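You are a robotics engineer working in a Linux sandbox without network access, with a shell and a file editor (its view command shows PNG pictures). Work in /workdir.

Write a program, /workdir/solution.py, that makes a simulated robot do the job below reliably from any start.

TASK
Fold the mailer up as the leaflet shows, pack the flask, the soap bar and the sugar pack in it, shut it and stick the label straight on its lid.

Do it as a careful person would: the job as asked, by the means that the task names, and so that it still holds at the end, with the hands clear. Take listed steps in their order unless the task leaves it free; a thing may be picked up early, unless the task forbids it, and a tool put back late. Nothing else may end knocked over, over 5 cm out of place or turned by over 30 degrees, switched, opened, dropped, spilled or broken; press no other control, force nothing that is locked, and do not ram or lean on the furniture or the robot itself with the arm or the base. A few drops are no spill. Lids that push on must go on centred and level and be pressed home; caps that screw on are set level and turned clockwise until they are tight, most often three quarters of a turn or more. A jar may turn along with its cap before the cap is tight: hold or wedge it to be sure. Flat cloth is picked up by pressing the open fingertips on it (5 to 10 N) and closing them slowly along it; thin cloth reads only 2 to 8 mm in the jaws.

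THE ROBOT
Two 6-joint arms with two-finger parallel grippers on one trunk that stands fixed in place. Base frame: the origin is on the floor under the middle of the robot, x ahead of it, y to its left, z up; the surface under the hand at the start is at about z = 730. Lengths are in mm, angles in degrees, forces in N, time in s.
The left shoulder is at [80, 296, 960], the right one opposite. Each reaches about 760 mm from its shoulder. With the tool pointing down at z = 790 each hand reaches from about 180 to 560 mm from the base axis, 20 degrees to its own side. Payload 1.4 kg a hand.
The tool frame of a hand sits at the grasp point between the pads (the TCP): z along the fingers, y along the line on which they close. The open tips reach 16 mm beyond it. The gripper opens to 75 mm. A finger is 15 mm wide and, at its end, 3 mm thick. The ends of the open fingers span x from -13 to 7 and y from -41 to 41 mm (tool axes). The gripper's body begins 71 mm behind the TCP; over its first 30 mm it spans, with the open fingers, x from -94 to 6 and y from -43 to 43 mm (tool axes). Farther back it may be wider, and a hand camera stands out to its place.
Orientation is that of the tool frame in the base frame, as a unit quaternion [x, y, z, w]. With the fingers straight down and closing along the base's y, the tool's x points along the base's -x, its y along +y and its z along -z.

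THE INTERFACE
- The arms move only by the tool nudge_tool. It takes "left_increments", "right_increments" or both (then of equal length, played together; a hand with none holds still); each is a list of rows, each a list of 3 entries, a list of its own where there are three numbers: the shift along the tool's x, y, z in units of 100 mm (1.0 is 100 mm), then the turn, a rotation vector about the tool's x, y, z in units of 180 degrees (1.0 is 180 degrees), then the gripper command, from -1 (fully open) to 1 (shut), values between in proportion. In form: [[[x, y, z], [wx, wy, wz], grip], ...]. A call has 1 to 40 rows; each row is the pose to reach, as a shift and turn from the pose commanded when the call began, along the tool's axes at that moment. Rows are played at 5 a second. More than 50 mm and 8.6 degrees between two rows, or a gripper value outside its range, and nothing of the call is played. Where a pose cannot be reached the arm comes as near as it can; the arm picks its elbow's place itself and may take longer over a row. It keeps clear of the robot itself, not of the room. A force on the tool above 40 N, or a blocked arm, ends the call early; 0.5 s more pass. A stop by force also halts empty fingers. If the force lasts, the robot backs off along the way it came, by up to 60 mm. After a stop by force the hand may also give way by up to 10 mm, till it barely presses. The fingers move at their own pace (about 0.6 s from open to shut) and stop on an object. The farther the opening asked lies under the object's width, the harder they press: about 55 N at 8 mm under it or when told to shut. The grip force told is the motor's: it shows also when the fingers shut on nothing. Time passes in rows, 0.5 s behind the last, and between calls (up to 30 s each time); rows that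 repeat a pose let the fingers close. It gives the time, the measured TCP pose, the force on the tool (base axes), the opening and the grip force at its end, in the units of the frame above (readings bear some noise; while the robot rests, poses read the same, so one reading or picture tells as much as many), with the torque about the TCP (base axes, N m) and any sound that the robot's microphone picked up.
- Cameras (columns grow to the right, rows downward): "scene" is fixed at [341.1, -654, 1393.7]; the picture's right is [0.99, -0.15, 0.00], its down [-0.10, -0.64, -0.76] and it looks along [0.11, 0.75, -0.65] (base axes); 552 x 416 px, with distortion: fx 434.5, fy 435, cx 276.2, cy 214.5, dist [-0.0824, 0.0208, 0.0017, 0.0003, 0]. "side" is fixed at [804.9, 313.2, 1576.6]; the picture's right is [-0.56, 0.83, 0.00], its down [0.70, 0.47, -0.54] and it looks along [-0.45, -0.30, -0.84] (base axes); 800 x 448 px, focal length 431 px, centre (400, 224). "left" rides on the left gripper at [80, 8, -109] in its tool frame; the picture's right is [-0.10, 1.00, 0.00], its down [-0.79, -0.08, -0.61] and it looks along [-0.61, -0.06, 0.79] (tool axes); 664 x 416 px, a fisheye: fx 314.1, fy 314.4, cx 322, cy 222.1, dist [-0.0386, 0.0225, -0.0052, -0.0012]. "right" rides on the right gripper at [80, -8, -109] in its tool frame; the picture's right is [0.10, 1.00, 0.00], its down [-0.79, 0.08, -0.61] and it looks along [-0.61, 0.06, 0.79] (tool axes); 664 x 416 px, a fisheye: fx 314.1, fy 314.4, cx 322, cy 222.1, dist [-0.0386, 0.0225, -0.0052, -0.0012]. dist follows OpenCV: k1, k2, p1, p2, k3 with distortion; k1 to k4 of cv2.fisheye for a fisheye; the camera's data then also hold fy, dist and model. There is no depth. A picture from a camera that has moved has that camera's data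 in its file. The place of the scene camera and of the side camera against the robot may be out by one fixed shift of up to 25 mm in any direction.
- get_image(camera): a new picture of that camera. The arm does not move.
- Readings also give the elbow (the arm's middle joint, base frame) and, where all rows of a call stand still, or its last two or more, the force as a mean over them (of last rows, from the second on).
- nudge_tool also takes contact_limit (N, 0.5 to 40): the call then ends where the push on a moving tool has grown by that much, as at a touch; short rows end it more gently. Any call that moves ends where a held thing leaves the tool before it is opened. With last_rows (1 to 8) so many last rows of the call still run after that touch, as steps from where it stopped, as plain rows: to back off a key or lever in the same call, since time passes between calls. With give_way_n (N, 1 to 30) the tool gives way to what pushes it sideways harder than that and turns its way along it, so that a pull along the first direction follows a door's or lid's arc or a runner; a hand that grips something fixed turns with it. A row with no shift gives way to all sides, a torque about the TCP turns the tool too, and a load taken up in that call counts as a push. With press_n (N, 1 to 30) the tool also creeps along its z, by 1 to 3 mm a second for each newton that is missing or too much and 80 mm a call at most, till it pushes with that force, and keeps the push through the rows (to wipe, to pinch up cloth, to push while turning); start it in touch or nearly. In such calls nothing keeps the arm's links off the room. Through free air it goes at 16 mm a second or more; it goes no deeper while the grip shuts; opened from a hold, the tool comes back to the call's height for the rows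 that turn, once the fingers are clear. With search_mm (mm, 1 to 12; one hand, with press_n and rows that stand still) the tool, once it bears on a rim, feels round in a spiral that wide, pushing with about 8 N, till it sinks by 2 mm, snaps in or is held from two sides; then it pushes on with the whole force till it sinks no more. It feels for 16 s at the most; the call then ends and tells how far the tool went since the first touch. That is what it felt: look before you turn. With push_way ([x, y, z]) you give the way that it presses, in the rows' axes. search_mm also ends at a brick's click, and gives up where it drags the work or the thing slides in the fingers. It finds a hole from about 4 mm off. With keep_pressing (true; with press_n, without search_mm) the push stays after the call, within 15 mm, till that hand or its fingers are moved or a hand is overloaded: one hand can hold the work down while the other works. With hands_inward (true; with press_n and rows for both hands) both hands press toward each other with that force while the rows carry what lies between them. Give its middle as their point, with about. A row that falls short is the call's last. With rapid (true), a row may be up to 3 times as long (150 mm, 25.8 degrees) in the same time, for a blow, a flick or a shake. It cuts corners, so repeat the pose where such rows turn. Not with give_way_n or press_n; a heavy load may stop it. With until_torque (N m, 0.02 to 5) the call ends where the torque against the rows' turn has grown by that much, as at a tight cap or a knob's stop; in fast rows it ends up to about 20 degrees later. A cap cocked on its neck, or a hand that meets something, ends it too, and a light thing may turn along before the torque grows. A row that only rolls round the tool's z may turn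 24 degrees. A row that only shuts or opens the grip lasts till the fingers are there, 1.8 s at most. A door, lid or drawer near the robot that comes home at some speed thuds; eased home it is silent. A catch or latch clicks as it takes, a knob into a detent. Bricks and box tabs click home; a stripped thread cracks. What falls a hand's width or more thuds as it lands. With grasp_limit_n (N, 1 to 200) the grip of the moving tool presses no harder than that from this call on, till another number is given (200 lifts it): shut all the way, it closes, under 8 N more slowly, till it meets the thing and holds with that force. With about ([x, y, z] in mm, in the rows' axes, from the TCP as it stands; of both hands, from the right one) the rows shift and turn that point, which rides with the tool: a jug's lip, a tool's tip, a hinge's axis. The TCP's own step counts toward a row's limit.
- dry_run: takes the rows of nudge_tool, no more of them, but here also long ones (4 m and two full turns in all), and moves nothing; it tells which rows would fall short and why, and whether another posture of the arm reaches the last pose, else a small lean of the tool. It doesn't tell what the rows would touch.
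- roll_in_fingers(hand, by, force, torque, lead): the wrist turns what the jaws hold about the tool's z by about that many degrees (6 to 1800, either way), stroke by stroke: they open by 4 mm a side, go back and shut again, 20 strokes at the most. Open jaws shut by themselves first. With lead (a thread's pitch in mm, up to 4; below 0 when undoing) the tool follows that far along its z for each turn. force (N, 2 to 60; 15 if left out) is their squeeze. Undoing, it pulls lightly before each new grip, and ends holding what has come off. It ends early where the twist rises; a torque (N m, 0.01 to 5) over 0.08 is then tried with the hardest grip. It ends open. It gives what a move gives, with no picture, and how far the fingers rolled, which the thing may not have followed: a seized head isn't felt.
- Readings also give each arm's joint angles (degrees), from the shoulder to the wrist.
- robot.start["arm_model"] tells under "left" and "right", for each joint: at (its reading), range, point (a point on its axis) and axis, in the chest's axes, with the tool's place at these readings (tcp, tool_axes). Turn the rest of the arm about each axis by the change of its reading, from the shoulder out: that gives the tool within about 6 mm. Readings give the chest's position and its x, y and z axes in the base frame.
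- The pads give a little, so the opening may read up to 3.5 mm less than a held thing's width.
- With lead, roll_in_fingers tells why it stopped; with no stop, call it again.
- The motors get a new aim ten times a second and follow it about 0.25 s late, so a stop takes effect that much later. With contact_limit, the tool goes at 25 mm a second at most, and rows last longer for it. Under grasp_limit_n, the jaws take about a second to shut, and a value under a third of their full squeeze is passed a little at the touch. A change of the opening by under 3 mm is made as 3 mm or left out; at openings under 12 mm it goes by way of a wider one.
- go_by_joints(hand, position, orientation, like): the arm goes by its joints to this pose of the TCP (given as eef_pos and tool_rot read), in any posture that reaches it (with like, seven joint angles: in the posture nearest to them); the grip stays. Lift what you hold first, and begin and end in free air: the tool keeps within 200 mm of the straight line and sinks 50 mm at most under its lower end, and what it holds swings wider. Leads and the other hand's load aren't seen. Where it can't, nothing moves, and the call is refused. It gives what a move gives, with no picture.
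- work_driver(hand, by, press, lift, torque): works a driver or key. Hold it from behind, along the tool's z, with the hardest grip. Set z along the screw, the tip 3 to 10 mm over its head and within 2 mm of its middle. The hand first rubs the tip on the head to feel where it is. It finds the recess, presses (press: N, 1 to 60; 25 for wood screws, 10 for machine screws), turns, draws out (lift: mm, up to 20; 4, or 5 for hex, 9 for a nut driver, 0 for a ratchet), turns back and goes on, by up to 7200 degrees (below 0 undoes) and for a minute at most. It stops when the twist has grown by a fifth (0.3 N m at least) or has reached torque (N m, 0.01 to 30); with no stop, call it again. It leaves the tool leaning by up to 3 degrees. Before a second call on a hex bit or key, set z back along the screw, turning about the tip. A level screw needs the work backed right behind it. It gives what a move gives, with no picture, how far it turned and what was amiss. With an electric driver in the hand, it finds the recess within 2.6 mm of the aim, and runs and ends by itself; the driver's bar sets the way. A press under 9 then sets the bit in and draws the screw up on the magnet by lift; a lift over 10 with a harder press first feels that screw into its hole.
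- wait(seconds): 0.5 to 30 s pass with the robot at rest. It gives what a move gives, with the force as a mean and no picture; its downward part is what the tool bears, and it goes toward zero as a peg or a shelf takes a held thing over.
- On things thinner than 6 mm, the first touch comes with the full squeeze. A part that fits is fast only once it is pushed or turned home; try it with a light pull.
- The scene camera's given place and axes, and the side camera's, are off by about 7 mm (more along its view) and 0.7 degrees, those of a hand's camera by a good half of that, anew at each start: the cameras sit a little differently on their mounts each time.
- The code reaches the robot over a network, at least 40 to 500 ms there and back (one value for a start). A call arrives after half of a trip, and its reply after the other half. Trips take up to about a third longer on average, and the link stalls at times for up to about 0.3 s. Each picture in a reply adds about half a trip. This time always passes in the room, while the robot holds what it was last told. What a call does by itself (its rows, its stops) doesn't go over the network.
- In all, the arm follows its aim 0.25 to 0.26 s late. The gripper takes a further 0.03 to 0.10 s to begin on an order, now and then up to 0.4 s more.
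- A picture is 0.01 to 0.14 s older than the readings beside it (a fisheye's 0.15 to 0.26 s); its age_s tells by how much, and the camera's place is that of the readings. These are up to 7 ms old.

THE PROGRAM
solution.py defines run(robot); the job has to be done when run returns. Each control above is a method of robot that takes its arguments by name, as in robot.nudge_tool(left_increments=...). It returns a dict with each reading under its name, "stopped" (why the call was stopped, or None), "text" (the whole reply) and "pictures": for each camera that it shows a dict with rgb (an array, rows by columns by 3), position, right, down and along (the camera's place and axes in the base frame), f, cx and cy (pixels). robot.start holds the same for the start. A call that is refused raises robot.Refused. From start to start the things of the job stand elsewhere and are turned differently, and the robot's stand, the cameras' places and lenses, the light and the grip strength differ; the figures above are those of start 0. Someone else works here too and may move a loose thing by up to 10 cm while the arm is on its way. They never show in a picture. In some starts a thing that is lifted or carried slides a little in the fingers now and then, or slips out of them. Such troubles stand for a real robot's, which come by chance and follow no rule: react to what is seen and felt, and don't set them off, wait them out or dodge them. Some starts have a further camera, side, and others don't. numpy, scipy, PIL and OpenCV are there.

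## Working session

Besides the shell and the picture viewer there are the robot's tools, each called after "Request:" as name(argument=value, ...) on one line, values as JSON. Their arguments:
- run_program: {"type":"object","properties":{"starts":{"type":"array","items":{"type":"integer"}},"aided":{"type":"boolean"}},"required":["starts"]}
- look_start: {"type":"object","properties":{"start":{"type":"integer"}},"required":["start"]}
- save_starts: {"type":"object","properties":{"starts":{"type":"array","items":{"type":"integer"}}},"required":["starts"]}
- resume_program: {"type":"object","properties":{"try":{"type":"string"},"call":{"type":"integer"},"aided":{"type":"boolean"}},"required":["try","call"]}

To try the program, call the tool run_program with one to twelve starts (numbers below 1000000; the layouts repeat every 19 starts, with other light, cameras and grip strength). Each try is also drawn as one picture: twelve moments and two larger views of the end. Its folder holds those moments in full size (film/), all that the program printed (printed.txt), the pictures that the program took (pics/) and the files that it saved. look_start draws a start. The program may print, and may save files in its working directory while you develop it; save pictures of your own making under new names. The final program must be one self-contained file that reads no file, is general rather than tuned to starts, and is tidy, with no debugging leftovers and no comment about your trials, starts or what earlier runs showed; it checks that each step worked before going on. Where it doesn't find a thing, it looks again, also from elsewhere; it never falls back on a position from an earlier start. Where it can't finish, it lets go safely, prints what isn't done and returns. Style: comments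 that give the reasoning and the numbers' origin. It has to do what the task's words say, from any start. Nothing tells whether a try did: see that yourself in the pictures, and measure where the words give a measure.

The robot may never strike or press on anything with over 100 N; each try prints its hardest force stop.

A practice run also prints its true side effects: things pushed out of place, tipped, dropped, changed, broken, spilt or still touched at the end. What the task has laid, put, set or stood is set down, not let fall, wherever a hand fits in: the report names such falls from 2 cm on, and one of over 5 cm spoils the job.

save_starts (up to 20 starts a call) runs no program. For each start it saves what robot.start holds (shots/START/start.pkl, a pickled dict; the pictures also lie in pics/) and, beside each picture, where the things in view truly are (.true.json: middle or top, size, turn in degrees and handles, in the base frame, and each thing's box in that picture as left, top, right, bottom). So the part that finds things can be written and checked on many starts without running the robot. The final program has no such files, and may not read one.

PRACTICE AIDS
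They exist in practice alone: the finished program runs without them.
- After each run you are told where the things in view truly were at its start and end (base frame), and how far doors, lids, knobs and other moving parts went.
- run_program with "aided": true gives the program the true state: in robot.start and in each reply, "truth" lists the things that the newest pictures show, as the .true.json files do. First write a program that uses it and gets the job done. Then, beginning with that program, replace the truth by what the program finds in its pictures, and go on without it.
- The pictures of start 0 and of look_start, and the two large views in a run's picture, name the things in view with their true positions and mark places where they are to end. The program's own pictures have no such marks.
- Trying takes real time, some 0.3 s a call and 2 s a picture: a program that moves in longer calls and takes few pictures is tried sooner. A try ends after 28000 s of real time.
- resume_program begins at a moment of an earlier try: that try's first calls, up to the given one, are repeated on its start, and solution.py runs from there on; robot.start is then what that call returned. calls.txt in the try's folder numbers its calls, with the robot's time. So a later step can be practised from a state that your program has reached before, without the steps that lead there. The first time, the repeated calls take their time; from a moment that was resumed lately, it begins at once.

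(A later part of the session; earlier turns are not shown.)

View /workdir/v/a.png

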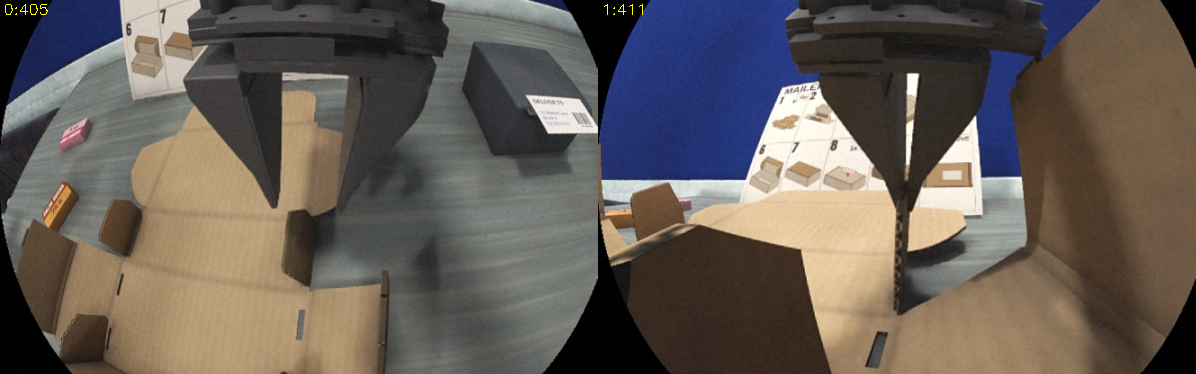

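```bash
cd /workdir && python3 - <<'E'
s=open('src/fold.py').read()
s=s.replace("""    def pinch(self, hand, place, opening=40, force=40, back=65):
        \"\"\"Close the jaws on card at the pose that place() gives once the hand has had a look.\"\"\"
""","""    def pinch(self, hand, place, opening=40, force=55, back=65, aside=0):
        \"\"\"Close the jaws on card at the pose that place() gives once the hand has had a look.
        For card that leans, they come in this far aside, along the mailer's X.\"\"\"
""").replace("self.creep(hand, T, -40 * T[:3, 2])","self.creep(hand, pose(aside * self.tracker.M[:3, 0]) @ T, -50 * T[:3, 2])")
s=s.replace("self.tracker.angles['back']), 30)","self.tracker.angles['back']), 36, aside=s * 45 * cos(self.tracker.angles[name]))")
s=s.replace("for ear in (88, 82)","for ear in (90, 86)").replace("self.ears_pose(side, pitch), 44, 30, 80)","self.ears_pose(side, pitch), 40, 30, 80, -7 * SIDES[side])")
open('src/fold.py','w').write(s)
E
cat > /tmp/a.py <<'E'
import sys; sys.path.insert(0,'/workdir/tools')
from lib import *
b=up(bot_from(53,'creased')); s=1; name='right back ear'
for slant in (0,5,-5):
  for ang in (0,52):
    T=b.pinch_pose(name,(s*138,86),90+s*(90+slant),s,{name:90,'back':ang})
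    if ang==0: print(slant,'pre',why(b,'right',T@pose([0,0,-65]),30,card=b.card()))
    print(slant,ang,why(b,'right',T,30 if ang==0 else 3,card=b.card({'back':ang})),nearest(b,'right',T,3,{'back':ang}))
E
python3 /tmp/a.py; python3 tools/build.py f7 53 creased && python3 tools/mock.py 12
```

```text
0 pre r q[27 51 62 67 94 27] joint=19
0 0 r q[27 56 69 56 94 27] card=24 right back ear:-0[-8, 10, -10] right inner:27[6, -40, -60] back:29[-2, 1, 16]
0 52 r q[ 44  28 137 -26 128  31] card=4 right back ear:-0[-8, 10, -10] right inner:7[-11, -41, -73] front:20[86, -8, -117]
5 pre r q[25 59 49 77 91 26] joint=9
5 0 r q[26 62 59 64 91 26] joint=22 card=30 right back ear:-1[-15, 10, -10] back:28[-6, -1, 16] right outer:30[6, -4, 16]
5 52 r q[ 42  27 133 -17 124  32] card=3 right back ear:-1[-15, 10, -10] right inner:5[6, -43, -85] front:18[86, -8, -117]
-5 pre r q[28 45 73 58 96 28] joint=28
-5 0 r q[27 51 77 48 96 28] card=19 right back ear:-1[6, 10, -10] right inner:21[6, -40, -60] back:28[6, -1, 16]
-5 52 r q[ 45  30 140 -35 131  29] table=18 card=3 right back ear:-1[6, 10, -10] right inner:5[-11, -43, -85] right front ear:16[7, 14, -49]
resume 053_start12 call 402
[403] the right back ear (0, 90) 0.28
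[411] the left back ear (41, 90) 0.4
[419] BAD right ['let_go:1019', 'raise_back:1107'] {'plat': -1}
[421] the right ears (40,) 0.22
[429] the left side (20, -20) 0.36
mock ok, calls 52, 4 s
```

Request:
resume_program(try="053_start12", call=402, aided=true)

```text
start 12: the program ran to its end; ended at 1159 s after 53 calls; force stops 0; side effects: po box left inner is still touched; picture: runs/057_start12/film.png
truly, at the start (base frame, mm): mailer middle [333.0, 29.0, 731.0], turned -96.0 degrees; flask middle [311.0, 352.0, 740.0], turned 73.0 degrees; mailer inside top [337.0, 28.0, 733.0], turned -96.0 degrees; soap bar middle [614.0, 364.0, 740.0], turned 105.0 degrees; sugar pack middle [465.0, 290.0, 740.0], turned -25.0 degrees; label middle [519.0, -341.0, 805.0], turned -88.0 degrees; mailer left inner wall middle [355.0, 231.0, 731.0], turned to 0.0 degrees (shut 90.0, open 0.0); mailer right front ear middle [231.0, -87.0, 731.0], turned to -0.0 degrees (shut 90.0, open 0.0); mailer right outer wall middle [318.0, -106.0, 731.0], turned to -0.0 degrees (shut 90.0, open 0.0); mailer front wall middle [243.0, 38.0, 731.0], turned to 0.0 degrees (shut 90.0, open 0.0); mailer left wall top middle [351.0, 197.0, 731.0], turned to 0.0 degrees (shut 90.0, open 0.0); mailer right wall top middle [315.0, -140.0, 731.0], turned to 0.0 degrees (shut 90.0, open 0.0); mailer right inner wall middle [311.0, -174.0, 731.0], turned to 0.0 degrees (shut 90.0, open 0.0); mailer left outer wall middle [347.0, 163.0, 731.0], turned to -0.0 degrees (shut 90.0, open 0.0); mailer right back ear middle [408.0, -106.0, 731.0], turned to 0.0 degrees (shut 90.0, open 0.0); mailer back wall middle [423.0, 19.0, 731.0], turned to -0.0 degrees (shut 90.0, open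 0.0)
truly, at the end (base frame, mm): mailer middle [384.0, -2.0, 731.0], turned -92.0 degrees; flask middle [311.0, 352.0, 740.0], turned 73.0 degrees; mailer inside top [388.0, -2.0, 733.0], turned -92.0 degrees; soap bar middle [614.0, 364.0, 740.0], turned 105.0 degrees; sugar pack middle [465.0, 290.0, 740.0], turned -25.0 degrees; label middle [519.0, -341.0, 805.0], turned -88.0 degrees; mailer left front ear middle [349.0, 100.0, 765.0], turned to 89.3 degrees (shut 90.0, open 0.0); mailer left inner wall middle [386.0, 81.0, 772.0], turned to 89.6 degrees (shut 90.0, open 0.0); mailer left outer wall middle [387.0, 102.0, 763.0], turned to 88.5 degrees (shut 90.0, open 0.0); mailer left wall top middle [386.0, 100.0, 796.0], turned to 58.8 degrees (shut 90.0, open 0.0); mailer right front ear middle [343.0, -100.0, 765.0], turned to 90.4 degrees (shut 90.0, open 0.0); mailer left back ear middle [425.0, 97.0, 766.0], turned to 89.2 degrees (shut 90.0, open 0.0); mailer right inner wall middle [379.0, -166.0, 793.0], turned to 13.9 degrees (shut 90.0, open 0.0); mailer front wall middle [320.0, 0.0, 762.0], turned to 80.8 degrees (shut 90.0, open 0.0); mailer right outer wall middle [380.0, -134.0, 743.0], turned to 22.2 degrees (shut 90.0, open 0.0); mailer right wall top middle [379.0, -164.0, 759.0], turned to 52.2 degrees (shut 90.0, open 0.0)
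truly, parts that move: mailer left inner wall turns from 90 (shut) to 0 (open) degrees: 0 at the start, 0 to 109.3 on the way, 89.6 at the end; mailer right front ear turns from 90 (shut) to 0 (open) degrees: -0 at the start, -0 to 98.6 on the way, 90.4 at the end; mailer right outer wall turns from 90 (shut) to 0 (open) degrees: -0 at the start, -0 to 31.9 on the way, 22.2 at the end; mailer front wall turns from 90 (shut) to 0 (open) degrees: 0 at the start, 0 to 80.8 on the way, 80.8 at the end; mailer left wall top turns from 90 (shut) to 0 (open) degrees: 0 at the start, 0 to 74.7 on the way, 58.8 at the end; mailer right wall top turns from 90 (shut) to 0 (open) degrees: 0 at the start, 0 to 52.3 on the way, 52.2 at the end; mailer right inner wall turns from 90 (shut) to 0 (open) degrees: 0 at the start, 0 to 13.9 on the way, 13.9 at the end; mailer left outer wall turns from 90 (shut) to 0 (open) degrees: -0 at the start, -0 to 92.2 on the way, 88.5 at the end
```

```bash
cd /workdir && python3 tools/lg.py 57 | cut -c1-150
```

```text
[403] the right back ear (0, 90) 0.28
[411] look right 65 181 [345 8 -90] {'back': 50, 'right back ear': 90} M334,5,731 -90 bw=51 fw=80 lbe=100 rbe=92 rfe=99 riw=14 row=31 rwt=52
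[411] the left back ear (41, 90) 0.39
[421] look right 129 422 [393 6 -91] {'back': 85, 'left back ear': 90} M380,3,732 -91 lbe=90 lfe=99 liw=10 low=27 lwt=54
[421] MARK back
[421] the right ears (35,) 0.42
[423] look right 146 468 [394 5 -91] {} 
[424] r [118 -25 53][78 -25 52] f0.0 
[425] r [114 -7 35][74 -7 34] f0.1 
[426] r [111 8 19][71 8 19] f0.1 
[427] r [103 6 15][100 6 15] f29.2 rbe=88 rfe=88
[428] l [-88 30 23][-118 30 23] f0.0 
[429] l [-88 -32 89][-118 -33 88] f0.0 
[429] MARK held
[429] the left side (20, -20) 0.36
[431] look left 0 398 [394 5 -91] {} M380,2,732 -91
[432] l [-179 -22 80][-222 -22 19] f0.0 
[433] l [-117 -24 80][-160 -24 19] f0.0 liw=22 low=48 lwt=73
[434] l [-101 -22 88][-144 -22 27] f0.0 liw=23 lwt=75
[435] l [-92 -20 90][-130 -21 36] f0.9 M381,0,732 -91 low=55 lwt=70 rbe=90 rfe=90
[436] l [-82 -21 86][-118 -22 41] f0.9 M382,-4,732 -91 liw=21 low=68 lwt=66 rbe=92 rfe=92
[437] l [-75 -21 79][-108 -21 44] f1.2 M382,-6,732 -90 low=80 lwt=64
[438] l [-64 -19 68][-108 -19 36] f0.7 M382,-8,732 -90 lfe=105 liw=33 lwt=71 rbe=94 rfe=94
[439] l [-58 -18 60][-95 -17 45] f19.0 M383,-11,732 -90 lbe=92 lfe=120 liw=90 low=90 lwt=20
[440] l [-57 -17 60][-92 -16 52] f26.9 lbe=121 lfe=118 liw=103 low=92 lwt=9
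[441] l [-58 -17 59][-92 -16 55] f26.8 lbe=119 lfe=116
[441] MARK rolled
[442] l [-59 -15 56][-94 -14 53] f4.6 lbe=111 lfe=109 liw=97 lwt=22
[443] look scene 0 446 [394 5 -91] {} M384,-11,732 -90
[444] r [109 9 14][106 9 14] f13.5 M384,-11,731 -90 lbe=108 lfe=106 liw=96 lwt=27
[445] ODD ['stopped in row 1 (left hand): the held thing left the tool; the comman']
[446] r [106 9 8][103 9 8] f13.6 M384,-7,731 -91 lbe=90 lfe=90 liw=109 low=90 lwt=71
[447] l [-87 -20 31][-96 -20 31] f33.5 
[448] l [-87 -19 32][-96 -19 32] f32.9 
[448] MARK drawn
[449] l [-81 -18 32][-100 -18 32] f0.1 lwt=69
[450] l [-72 -18 32][-108 -17 31] f0.0 
[451] r [104 9 9][101 9 9] f13.1 M383,0,732 -91 liw=88 low=87 lwt=60 rbe=90 rfe=90
[452] r [113 10 10][82 10 10] f0.2 M384,-2,731 -92 row=22
[453] r [118 -45 85][88 -45 85] f0.0 lwt=59
[454] look right 131 411 [397 0 -92] {} 
[455] look scene 0 493 [397 0 -92] {} 
[455] MARK end
```

```bash
cd /workdir && cat > tools/walls.py <<'E'
import sys; sys.path.insert(0,'/workdir/tools')
from lib import *
S=states(int(sys.argv[1]))
for n in range(int(sys.argv[2]),int(sys.argv[3])+1):
    st,ex,r,nm,kw=S[n]; o={}
    for t in r.get('truth') or []:
        if 'ear' in t['name']: a=t['axis']; o[t['name'].split()[2]]=round(90-np.degrees(np.arcsin(np.hypot(a[0],a[1]))),1)
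    print(n,o,[st.get('left '+k) for k in('outer','top','inner')],r.get('left_grip_width'),r.get('right_grip_width'),r.get('right_force'))
E
python3 tools/walls.py 57 426 452 | grep -v "None None"; python3 tools/pics.py 57 right,left 2 0.9 -3:
```

```text
426 {'back': np.float64(86.6), 'front': np.float64(79.6)} [26.8, 53.5, 9.9] 2.2 40.0 [-4.5, -2.4, 2.9]
427 {'back': np.float64(86.6), 'front': np.float64(79.6)} [26.8, 53.5, 9.9] 2.2 2.6 [1.4, 2.5, 0.5]
428 {'back': np.float64(86.6), 'front': np.float64(79.6)} [26.8, 53.5, 9.9] 30.4 2.6 [1.2, 1.4, 0.0]
429 {'front': np.float64(79.6), 'back': np.float64(86.0)} [26.8, 53.5, 9.9] 30.4 2.6 [0.9, 2.3, -0.3]
430 {'front': np.float64(79.6), 'back': np.float64(86.0)} [26.8, 53.5, 9.9] 74.9 2.6 [1.0, 2.0, -0.3]
432 {'front': np.float64(79.6), 'back': np.float64(86.0)} [26.8, 53.5, 9.9] 74.9 2.6 [1.1, 2.6, -0.8]
433 {'front': np.float64(79.6), 'back': np.float64(86.0)} [47.5, 72.9, 21.7] 74.9 2.6 [1.2, 1.5, -0.1]
434 {'front': np.float64(79.6), 'back': np.float64(86.0)} [48.1, 74.7, 23.3] 74.9 2.6 [1.5, 1.7, 0.7]
435 {'front': np.float64(79.6), 'back': np.float64(86.0)} [55.1, 70.5, 23.4] 65.6 2.6 [1.3, 0.8, -0.5]
436 {'front': np.float64(79.6), 'back': np.float64(86.0)} [68.2, 65.8, 20.8] 57.3 2.6 [1.2, 0.6, 0.6]
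437 {'front': np.float64(79.6), 'back': np.float64(86.0)} [79.7, 64.2, 19.9] 48.6 2.6 [2.3, 1.0, -0.7]
438 {'front': np.float64(80.2), 'back': np.float64(86.6)} [78.5, 70.9, 33.1] 54.7 2.6 [1.2, 2.8, 0.1]
439 {'front': np.float64(83.1), 'back': np.float64(86.5)} [90.5, 20.2, 90.3] 39.4 2.6 [2.2, 1.7, 0.2]
440 {'front': np.float64(83.1), 'back': np.float64(84.8)} [92.2, 8.7, 102.8] 35.5 2.6 [3.7, 0.7, 0.2]
441 {'front': np.float64(83.1), 'back': np.float64(84.8)} [92.1, 8.9, 103.9] 34.6 2.6 [3.1, 1.0, 0.2]
442 {'front': np.float64(83.1), 'back': np.float64(84.8)} [91.6, 21.5, 97.1] 34.9 2.6 [3.3, 1.1, 0.9]
444 {'front': np.float64(83.7), 'back': np.float64(85.4)} [91.4, 26.9, 95.6] 34.6 2.9 [-1.1, -2.8, 14.2]
445 {'front': np.float64(85.4), 'back': np.float64(87.1)} [89.0, 72.3, 96.0] 17.3 2.9 [0.0, -0.7, 1.8]
446 {'front': np.float64(86.6), 'back': np.float64(88.9)} [89.9, 71.4, 108.7] 9.0 2.9 [-0.5, -2.4, 14.2]
447 {'front': np.float64(87.1), 'back': np.float64(88.9)} [89.9, 71.4, 108.7] 9.0 2.9 [0.1, -1.8, 14.4]
448 {'front': np.float64(87.1), 'back': np.float64(89.4)} [89.9, 71.4, 108.7] 9.0 2.9 [-0.3, -2.5, 14.2]
449 {'front': np.float64(88.3), 'back': np.float64(89.4)} [89.9, 69.3, 109.3] 19.8 2.9 [0.3, -1.5, 12.9]
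450 {'front': np.float64(88.3), 'back': np.float64(89.4)} [89.9, 69.3, 109.2] 35.8 2.9 [1.5, -0.5, 13.5]
451 {'front': np.float64(87.1), 'back': np.float64(89.4)} [87.3, 60.3, 88.5] 35.8 2.9 [2.0, 1.6, -0.7]
452 {'front': np.float64(80.8), 'back': np.float64(79.6)} [88.5, 59.1, 89.8] 35.8 30.4 [-1.6, -0.7, 0.1]
3
```

View /workdir/v/a.png

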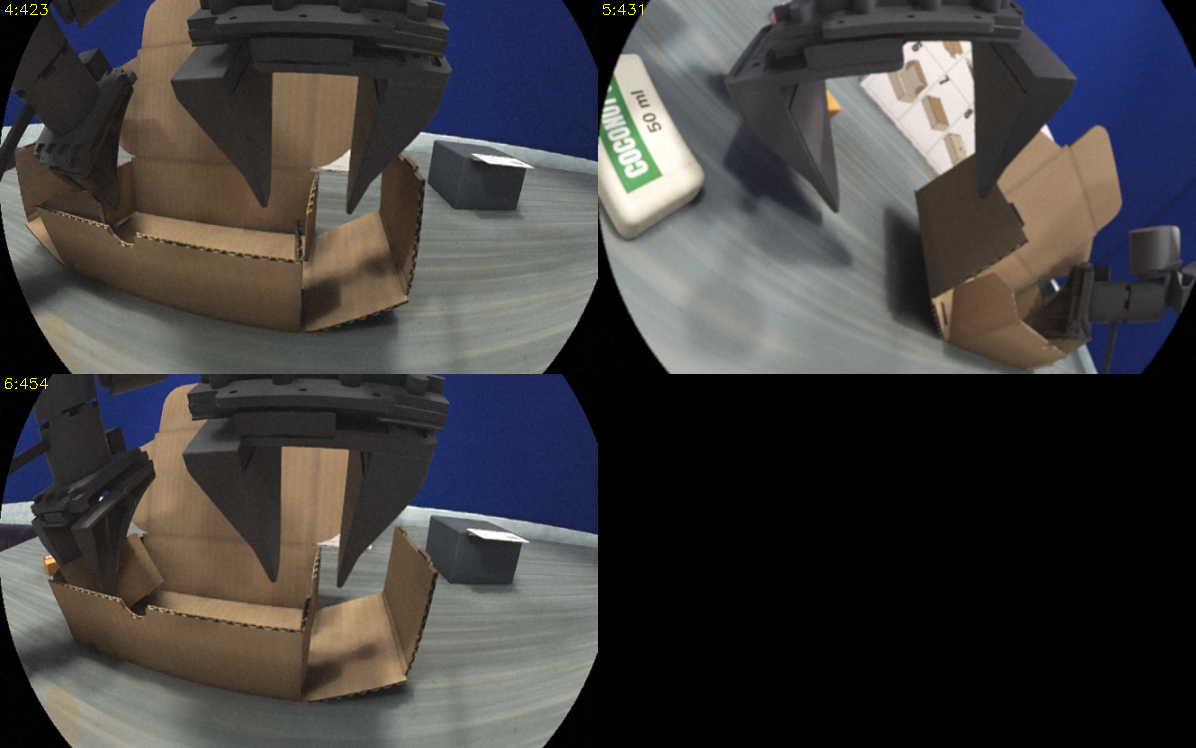

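```bash
cd /workdir && cat > /tmp/a.py <<'E'
import sys; sys.path.insert(0,'/workdir/tools')
from lib import *
# rectified close-up of the flat chain, and truth means
b=up(bot_from(51,'end')); S=states(51); st,ex,r,nm,kw=S[49]; set_state(b,S[50][1]); p=Picture(r['pictures']['left']); p.T=b.arms['left'].camera(ex['left']['q'],ex['left']['way'])
X,Y=np.meshgrid(np.arange(-250,-80,1/7),np.arange(70,-70,-1/7)); im=p.sample(apply(b.tracker.M,np.stack([X,Y,X*0+3],-1)))[0].copy()
for x in range(-240,-80,10): cv2.line(im,(int((x+250)*7),480),(int((x+250)*7),500),(255,0,0),1); cv2.putText(im,str(-x),(int((x+250)*7)-12,515),0,0.4,(255,0,0),1)
save(im[130:720])
rows={}
for f in glob.glob('/workdir/shots/*/pics/*.true.json'):
    T={t['name']:t for t in json.load(open(f))['things']}
    if 'mailer' not in T: continue
    M=pose(T['mailer']['centre'],rot('z',T['mailer']['yaw']))
    for n,t in T.items():
        if 'wall' in n and ('left' in n or 'right' in n): rows.setdefault(n.split(None,2)[2],[]).append([abs(apply(inv(M),t[k] if k!='handles' else t.get(k,[t['pivot']])[0])[0]) for k in('pivot','centre','handles')])
for n,v in rows.items(): print(n,len(v),np.mean(v,0))
E
python3 /tmp/a.py
```

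```text
outer wall 136 [103.3  135.08 103.3 ]
wall top 136 [166.33 169.92 166.33]
inner wall 112 [173.12 204.1  227.31]
```

View /workdir/v/a.png

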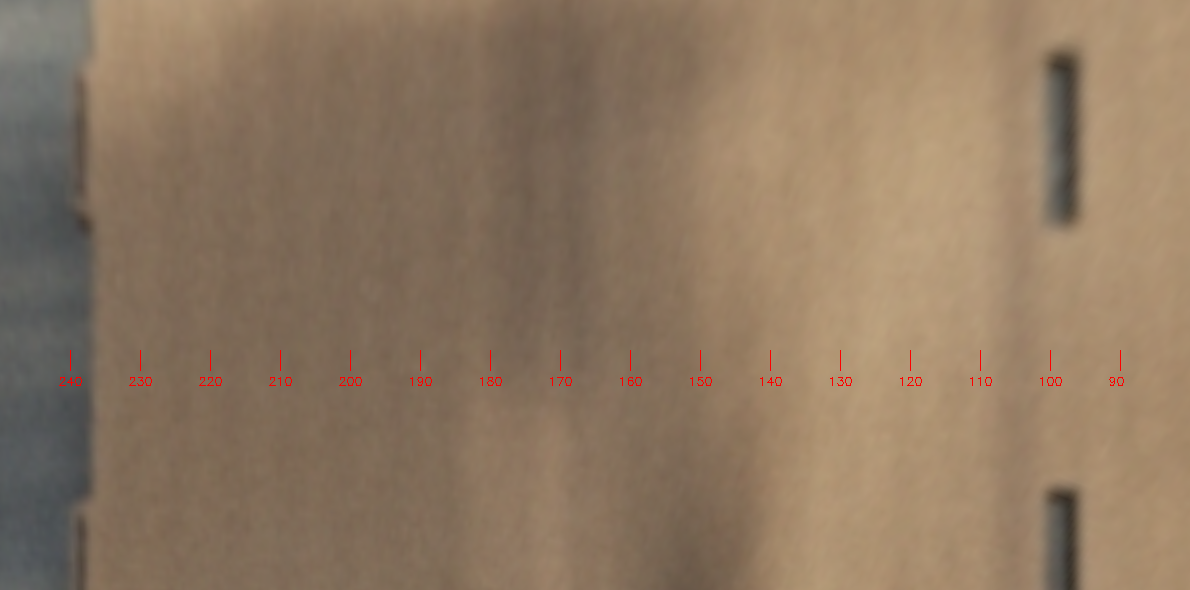

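```bash
cd /workdir
python3 - <<'E'
s=open('src/dev.py').read()
s=s.replace("""            s.truth[t['name']] = t; s.fresh.append(t['name'])
""","""            s.truth[t['name']] = t; s.fresh.append(t['name'])
        for n in list(s.fresh):
            w = 'mailer ' + n.split()[-2] + ' wall' if n.endswith(' ear') else None
            if w and w not in s.fresh and np.hypot(*s.truth[n]['axis'][:2]) < 0.5:
                a = s.truth[n]['axis']; y = np.radians(s.truth['mailer']['yaw']); out = np.array([-np.sin(y), np.cos(y)]) * (1 if 'back' in n else -1)
                s.truth[w] = dict(now=float(np.degrees(np.arctan2(abs(a[2]), np.sign(a[2]) * out @ a[:2])))); s.fresh.append(w)
""")
open('src/dev.py','w').write(s)
s=open('src/fold.py').read()
s=s.replace("def ears_pose(self, side, pitch, Z=17)","def ears_pose(self, side, pitch, Z=21)").replace("40, 30, 80, -7 * SIDES[side])","40, 12, 80, -7 * SIDES[side])\n        T = self.ears_pose(side, pitch, 12)\n        self.go(side, T, push=-12 * UP, hold=8)\n        self.go(side, T, push=-8 * UP, grasp_limit_n=55)")
s=s.replace("((95, 28), (105, 28)))","((93, 20), (105, 20)), ((94, 12), (105, 12)))").replace("((73, 80), (106, 44)), ((62, 66), (106, 34))","((71, 82), (101, 44)), ((62, 66), (102, 34))")
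open('src/fold.py','w').write(s)
E
cat > exp/f7.py <<'E'
def seat(b, h):
    L = b.arms[h].true_pose(b.arms[h].goal, 0)
    for f in (30, 15, 10, 6, 3, 20): b.go(h, L, opening=[0], grasp_limit_n=f, push=-8 * UP, hold=4)
    b.go(h, L, opening=[20], speed=3, hold=3)
def experiment(d):
    aid(); b = upgrade(d.restore()); d.verbose = True
    b.hold_ears('right'); b.let_go('left', 30, 90); d.mark('held')
    b.roll('left'); d.mark('rolled'); seat(b, 'left'); d.mark('seated')
    b.go('left', b.arms['left'].true_pose(b.arms['left'].goal, 0), opening=[0], grasp_limit_n=40, push=-8 * UP, hold=4)
    b.let_go('right', 30, 90); b.look('right', 5)
    b.roll('right'); d.mark('rolled2'); seat(b, 'right')
E
python3 - <<'E'
s=open('/workdir/src/fold.py').read()
s=s.replace("""        T = self.ears_pose(side, pitch, 12)
""","""        self.go(side, self.ears_pose(side, pitch), grasp_limit_n=25)
        self.let_go(other(side), 30, 90)
        T = self.ears_pose(side, pitch, 12)
""").replace("self.go(side, T, push=-12 * UP, hold=8)","self.go(side, T, push=-12 * UP, hold=8, grasp_limit_n=10)")
open('/workdir/src/fold.py','w').write(s)
E
sed -i "s/b.hold_ears('right'); b.let_go('left', 30, 90);/b.hold_ears('right');/" exp/f7.py
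python3 tools/build.py f7 57 back && python3 tools/mock.py 12
```

```text
resume 057_start12 call 421
[421] the right ears (30,) 0.41
[432] the left side (30, -5) -0.02
[456] the right side (35, 5) 0.04
mock ok, calls 55, 3 s
```

```bash
cd /workdir && ls && cat exp/f7.py && wc -l src/*.py && tail -30 solution.py
```

```text
exp
old
pics
runs
shots
solution.py
src
start0
tools
v
def seat(b, h):
    L = b.arms[h].true_pose(b.arms[h].goal, 0)
    for f in (30, 15, 10, 6, 3, 20): b.go(h, L, opening=[0], grasp_limit_n=f, push=-8 * UP, hold=4)
    b.go(h, L, opening=[20], speed=3, hold=3)
def experiment(d):
    aid(); b = upgrade(d.restore()); d.verbose = True
    b.hold_ears('right'); d.mark('held')
    b.roll('left'); d.mark('rolled'); seat(b, 'left'); d.mark('seated')
    b.go('left', b.arms['left'].true_pose(b.arms['left'].goal, 0), opening=[0], grasp_limit_n=40, push=-8 * UP, hold=4)
    b.let_go('right', 30, 90); b.look('right', 5)
    b.roll('right'); d.mark('rolled2'); seat(b, 'right')
  121 src/arm.py
   82 src/base.py
  205 src/bot.py
   66 src/cam.py
   65 src/dev.py
  308 src/fold.py
  112 src/model.py
   95 src/shape.py
  169 src/track.py
 1223 total
    if not MOCK:
        for k, v in now(d).items(): tr.expect(tr.block['mailer'][6 + CREASES.index(k)], v, 0.3)
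    n = tr.observe(name, p)
    if changed or d.verbose or not n: d.say('look', name, n, getattr(p, 'fit', [0, 0])[1], tr.x[tr.block['mailer'][[0, 1, 5]]].round(1), {k: round(v) for k, v in (changed or {}).items()}, d.angles())
    return n
def aid():
    Bot.look = aided_look
    choose, go = Folder.choose, Bot.go
    def chosen(b, options, rating, what):
        o = choose(b, options, rating, what); b.robot.say(what, o, round(rating(*o), 2)); return o
    def went(b, h, *a, **k):
        go(b, h, *a, **k); d = b.robot
        if d.verbose: d.say(h[0], tips(b, h), d.angles())
    Folder.choose, Bot.go = chosen, went
def upgrade(b):
    """an old saved state in the new classes"""
    b.__class__ = Folder; b.things = getattr(b, 'things', {})
    for a in b.arms.values(): a.straight = a.chain(STRAIGHT); a.push = a.push if np.shape(getattr(a, 'push', 0)) == (6,) else np.zeros(6); a.adrift = getattr(a, 'adrift', True)
    return b
def seat(b, h):
    L = b.arms[h].true_pose(b.arms[h].goal, 0)
    for f in (30, 15, 10, 6, 3, 20): b.go(h, L, opening=[0], grasp_limit_n=f, push=-8 * UP, hold=4)
    b.go(h, L, opening=[20], speed=3, hold=3)
def experiment(d):
    aid(); b = upgrade(d.restore()); d.verbose = True
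    b.hold_ears('right'); d.mark('held')
    b.roll('left'); d.mark('rolled'); seat(b, 'left'); d.mark('seated')
    b.go('left', b.arms['left'].true_pose(b.arms['left'].goal, 0), opening=[0], grasp_limit_n=40, push=-8 * UP, hold=4)
    b.let_go('right', 30, 90); b.look('right', 5)
    b.roll('right'); d.mark('rolled2'); seat(b, 'right')
```

```bash
cd /workdir && cat src/base.py src/cam.py src/model.py
```

```text
import re

import cv2
import numpy as np
from scipy.ndimage import gaussian_filter1d
from scipy.optimize import least_squares
from scipy.spatial import cKDTree
from scipy.spatial.distance import cdist
from scipy.spatial.transform import Rotation

HANDS = ('left', 'right')
TABLE = 730.0
TIP = np.array([0, 0, 16.0])           # between the fingers' ends, in the tool frame
DOWN = np.diag([-1.0, 1.0, -1.0])      # tool pointing down, camera towards the robot


class Failure(Exception):
    """A step could not be done or did not hold."""


# ---------------------------------------------------------------- geometry

def from_rotvec(w):
    return cv2.Rodrigues(np.asarray(w, float))[0]


def rotvec(R):
    return Rotation.from_matrix(R).as_rotvec()


def rot(axis, deg):
    return from_rotvec(np.eye(3)['xyz'.index(axis)] * np.radians(deg))


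def pose(p=(0, 0, 0), R=None):
    T = np.eye(4)
    T[:3, 3] = p
    if R is not None:
        T[:3, :3] = R
    return T


def twist(v):
    """A small pose from a shift (mm) and a rotation vector (degrees)."""
    return pose(v[:3], from_rotvec(np.radians(v[3:])))


def untwist(T):
    return np.r_[T[:3, 3], np.degrees(rotvec(T[:3, :3]))]


def turn_about(point, axis, deg):
    R = from_rotvec(np.asarray(axis, float) * np.radians(deg))
    return pose(point - R @ point, R)


def inv(T):
    return pose(-T[:3, :3].T @ T[:3, 3], T[:3, :3].T)


def apply(T, pts):
    return np.asarray(pts, float) @ T[:3, :3].T + T[:3, 3]


def unit(v):
    v = np.asarray(v, float)
    return v / (np.linalg.norm(v, axis=-1, keepdims=True) + 1e-12)


def between(A, B, t):
    R = A[:3, :3] @ from_rotvec(t * rotvec(A[:3, :3].T @ B[:3, :3]))
    return pose(A[:3, 3] + t * (B[:3, 3] - A[:3, 3]), R)


def gap(A, B):
    """Distance (mm) and angle (degrees) between two poses."""
    cosine = (np.trace(A[:3, :3].T @ B[:3, :3]) - 1) / 2
    return np.linalg.norm(A[:3, 3] - B[:3, 3]), np.degrees(np.arccos(np.clip(cosine, -1, 1)))


def wrap(deg):
    return (deg + 180) % 360 - 180


class Picture:
    """One camera picture with its lens; T is the camera's pose (x right, y down, z along)."""

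    def __init__(self, data, T=None):
        self.rgb = np.ascontiguousarray(data['rgb'])
        self.f = np.array([data['f'], data.get('fy', data['f'])], float)
        self.c = np.array([data['cx'], data['cy']], float)
        self.model = data.get('model', 'pinhole')
        self.dist = np.array(data.get('dist', np.zeros(5)), float)
        axes = np.array([data['right'], data['down'], data['along']], float).T
        self.given = pose(data['position'], Rotation.from_matrix(axes).as_matrix())
        self.T = self.given if T is None else T
        self.size = np.array(self.rgb.shape[1::-1])

    def pixels(self, pts):
        """Pixels of points given in the camera's frame, and which of them fall in the picture."""
        x, y, z = np.moveaxis(pts, -1, 0)
        k = self.dist
        if self.model == 'fisheye':
            r = np.hypot(x, y) + 1e-9
            t = np.arctan2(r, z)
            ok = t < 1.08
            t2 = np.minimum(t, 1.5) ** 2
            s = t * (1 + t2 * (k[0] + t2 * (k[1] + t2 * (k[2] + t2 * k[3])))) / r
            uv = np.stack([x * s, y * s], -1)
        else:
            ok = z > 10
            x, y = x / np.maximum(z, 10), y / np.maximum(z, 10)
            r2 = np.minimum(x * x + y * y, 1.5)
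            s = 1 + r2 * (k[0] + r2 * (k[1] + r2 * k[4]))
            uv = np.stack([x * s + 2 * k[2] * x * y + k[3] * (r2 + 2 * x * x),
                           y * s + k[2] * (r2 + 2 * y * y) + 2 * k[3] * x * y], -1)
        uv = uv * self.f + self.c
        return uv, ok & np.all((uv >= 0) & (uv <= self.size - 1), -1)

    def project(self, pts, T=None):
        return self.pixels(apply(inv(self.T if T is None else T), pts))

    def rays(self, uv):
        """Unit rays, in the camera's frame, through these pixels."""
        d = (np.asarray(uv, float) - self.c) / self.f
        k = self.dist
        if self.model == 'fisheye':
            r = np.linalg.norm(d, axis=-1) + 1e-9
            t = r.copy()
            for _ in range(6):
                t2 = t * t
                t = r / (1 + t2 * (k[0] + t2 * (k[1] + t2 * (k[2] + t2 * k[3]))))
            return np.concatenate([d * (np.sin(t) / r)[..., None], np.cos(t)[..., None]], -1)
        p = np.concatenate([d, np.ones(d.shape[:-1] + (1,))], -1)
        for _ in range(6):
            p[..., :2] -= ((self.pixels(p * 100)[0] - self.c) / self.f - d)
        return p / np.linalg.norm(p, axis=-1, keepdims=True)

    def on_plane(self, uv, z):
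        """Where the rays through these pixels meet the level plane at height z."""
        d = self.rays(uv) @ self.T[:3, :3].T
        return self.T[:3, 3] + d * ((z - self.T[2, 3]) / np.minimum(d[..., 2:], -1e-3))

    def sample(self, pts, image=None):
        """The picture's colours at a grid of base-frame points, and which of them it shows."""
        uv, ok = self.project(pts)
        uv = uv.astype(np.float32)
        return cv2.remap(self.rgb if image is None else image, uv[..., 0], uv[..., 1], cv2.INTER_LINEAR), ok


# ---------------------------------------------------------------- the mailer
# Mailer frame: origin under the middle of the floor panel, X to the right, Y to the back, Z up.
# Outlines are those of the flat blank in mm, measured in rectified close-up pictures.

CARD = 3.0


class Panel:
    """A rigid piece of the blank, hinged to its parent along a crease."""

    def __init__(self, parent, at, out, outline):
        self.parent = parent
        self.out = np.array([*out, 0.0])                 # from the crease into the panel
        self.at = self.out * at + [0, 0, CARD / 2]       # a point on the crease
        self.axis = np.cross(self.out, [0, 0, 1.0])      # a positive turn raises the panel
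        self.outline = np.array(outline, float)
        if cv2.contourArea(self.outline.astype(np.float32), True) < 0:
            self.outline = self.outline[::-1]


def make_panels():
    def across(half):
        return half + [(-x, y) for x, y in half[::-1]]

    def along(half):
        return half + [(x, -y) for x, y in half[::-1]]

    panels = {
        'floor': Panel(None, 0, (0, 1), across([(103.3, -59), (103.3, 59)])),
        'front': Panel('floor', 59, (0, -1), across([(101.5, -59), (101.5, -123), (11, -123), (7.8, -115.2), (1, -112)])),
        'back': Panel('floor', 59, (0, 1), across([(101.5, 59), (101.5, 122.3)])),
        'lid': Panel('back', 122, (0, 1), across([(94, 122.3), (94, 239)])),
        'tuck': Panel('lid', 237.3, (0, 1), across([(89, 239), (89, 277), (86.3, 287), (79, 294.3), (69, 297)])),
    }
    ear = [(101.5, 62.8), (152.5, 62.8), (156.5, 66.7), (156.5, 105), (131.5, 119), (101.5, 120.8)]
    wing = [(94, 126), (100, 126.5), (112, 131.5), (130, 148.5), (147.8, 174.5), (147.8, 213.2), (94, 232.5)]
    for side, s in (('left', -1), ('right', 1)):
        for name, parent, at, outline in (
                ('front ear', 'front', 99.9, [(x, -y) for x, y in ear]),
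                ('back ear', 'back', 99.9, ear),
                ('wing', 'lid', 92.1, wing),
                ('outer', 'floor', 103.3, along([(103.3, 61), (167.5, 61)])),
                ('top', side + ' outer', 166.3, along([(167.5, 57), (174, 56.8)])),
                ('inner', side + ' top', 173.1, along([(174, 56.8), (236.8, 53.8)]))):
            panels[side + ' ' + name] = Panel(parent, at, (s, 0), [(s * x, y) for x, y in outline])
    return panels


PANELS = make_panels()
CREASES = list(PANELS)[1:]
SLOTS = [[(sx * x, sy * y) for x, y in ((95.8, 18.8), (95.8, 43.7), (100.3, 43.7), (100.3, 18.8))]
         for sx in (-1, 1) for sy in (-1, 1)]


def panel_poses(M, angles):
    """Where each panel's flat outline has got to, for the mailer's pose and its crease angles."""
    poses = {'floor': M}
    for name in CREASES:
        p = PANELS[name]
        poses[name] = poses[p.parent] @ turn_about(p.at, p.axis, angles.get(name, 0.0))
    return poses


def inside(polygon, pts):
    """Even-odd test of many points against one polygon."""
    x, y = pts[..., 0], pts[..., 1]
    result = np.zeros(x.shape, bool)
    for (x0, y0), (x1, y1) in zip(polygon, np.roll(polygon, -1, 0)):
        if y0 != y1:
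            result ^= ((y0 > y) != (y1 > y)) & (x < x0 + (y - y0) * (x1 - x0) / (y1 - y0))
    return result


def make_edges(step=4.0):
    """Points along all panel borders: panel number, place, outward normal."""
    rows = []
    for k, (name, panel) in enumerate(PANELS.items()):
        loops = [panel.outline]
        if name == 'floor':
            loops += [Panel(None, 0, (0, 1), slot).outline[::-1] for slot in SLOTS]
        for loop in loops:
            for a, b in zip(loop, np.roll(loop, -1, 0)):
                length = np.linalg.norm(b - a)
                d = (b - a) / length
                if length > 4:
                    n = max(int(length / step), 1)
                    rows += [[k, *(a + (b - a) * (i + 0.5) / n), d[1], -d[0]] for i in range(n)]
    rows = np.array(rows)
    return rows[:, 0].astype(int), rows[:, 1:3], rows[:, 3:5]


EDGE_PANEL, EDGE_AT, EDGE_OUT = make_edges()


def first_hit(poses, eye, pts):
    """For rays from the eye through pts: how far off the nearest panel is met, and which (-1: none)."""
    rays = unit(pts - eye)
    best = np.full(len(pts), np.inf)
    which = np.full(len(pts), -1)
    for k, (name, panel) in enumerate(PANELS.items()):
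        T = poses[name]
        e = (eye - T[:3, 3]) @ T[:3, :3]
        d = rays @ T[:3, :3]
        t = ((CARD if e[2] > CARD / 2 else 0) - e[2]) / np.where(np.abs(d[:, 2]) < 1e-9, 1e-9, d[:, 2])
        at = e[:2] + d[:, :2] * t[:, None]
        hit = (t > 0) & (t < best) & inside(panel.outline, at)
        if name == 'floor':
            hit &= ~inside(SLOTS[-1], np.abs(at))
        best[hit], which[hit] = t[hit], k
    return best, which
```

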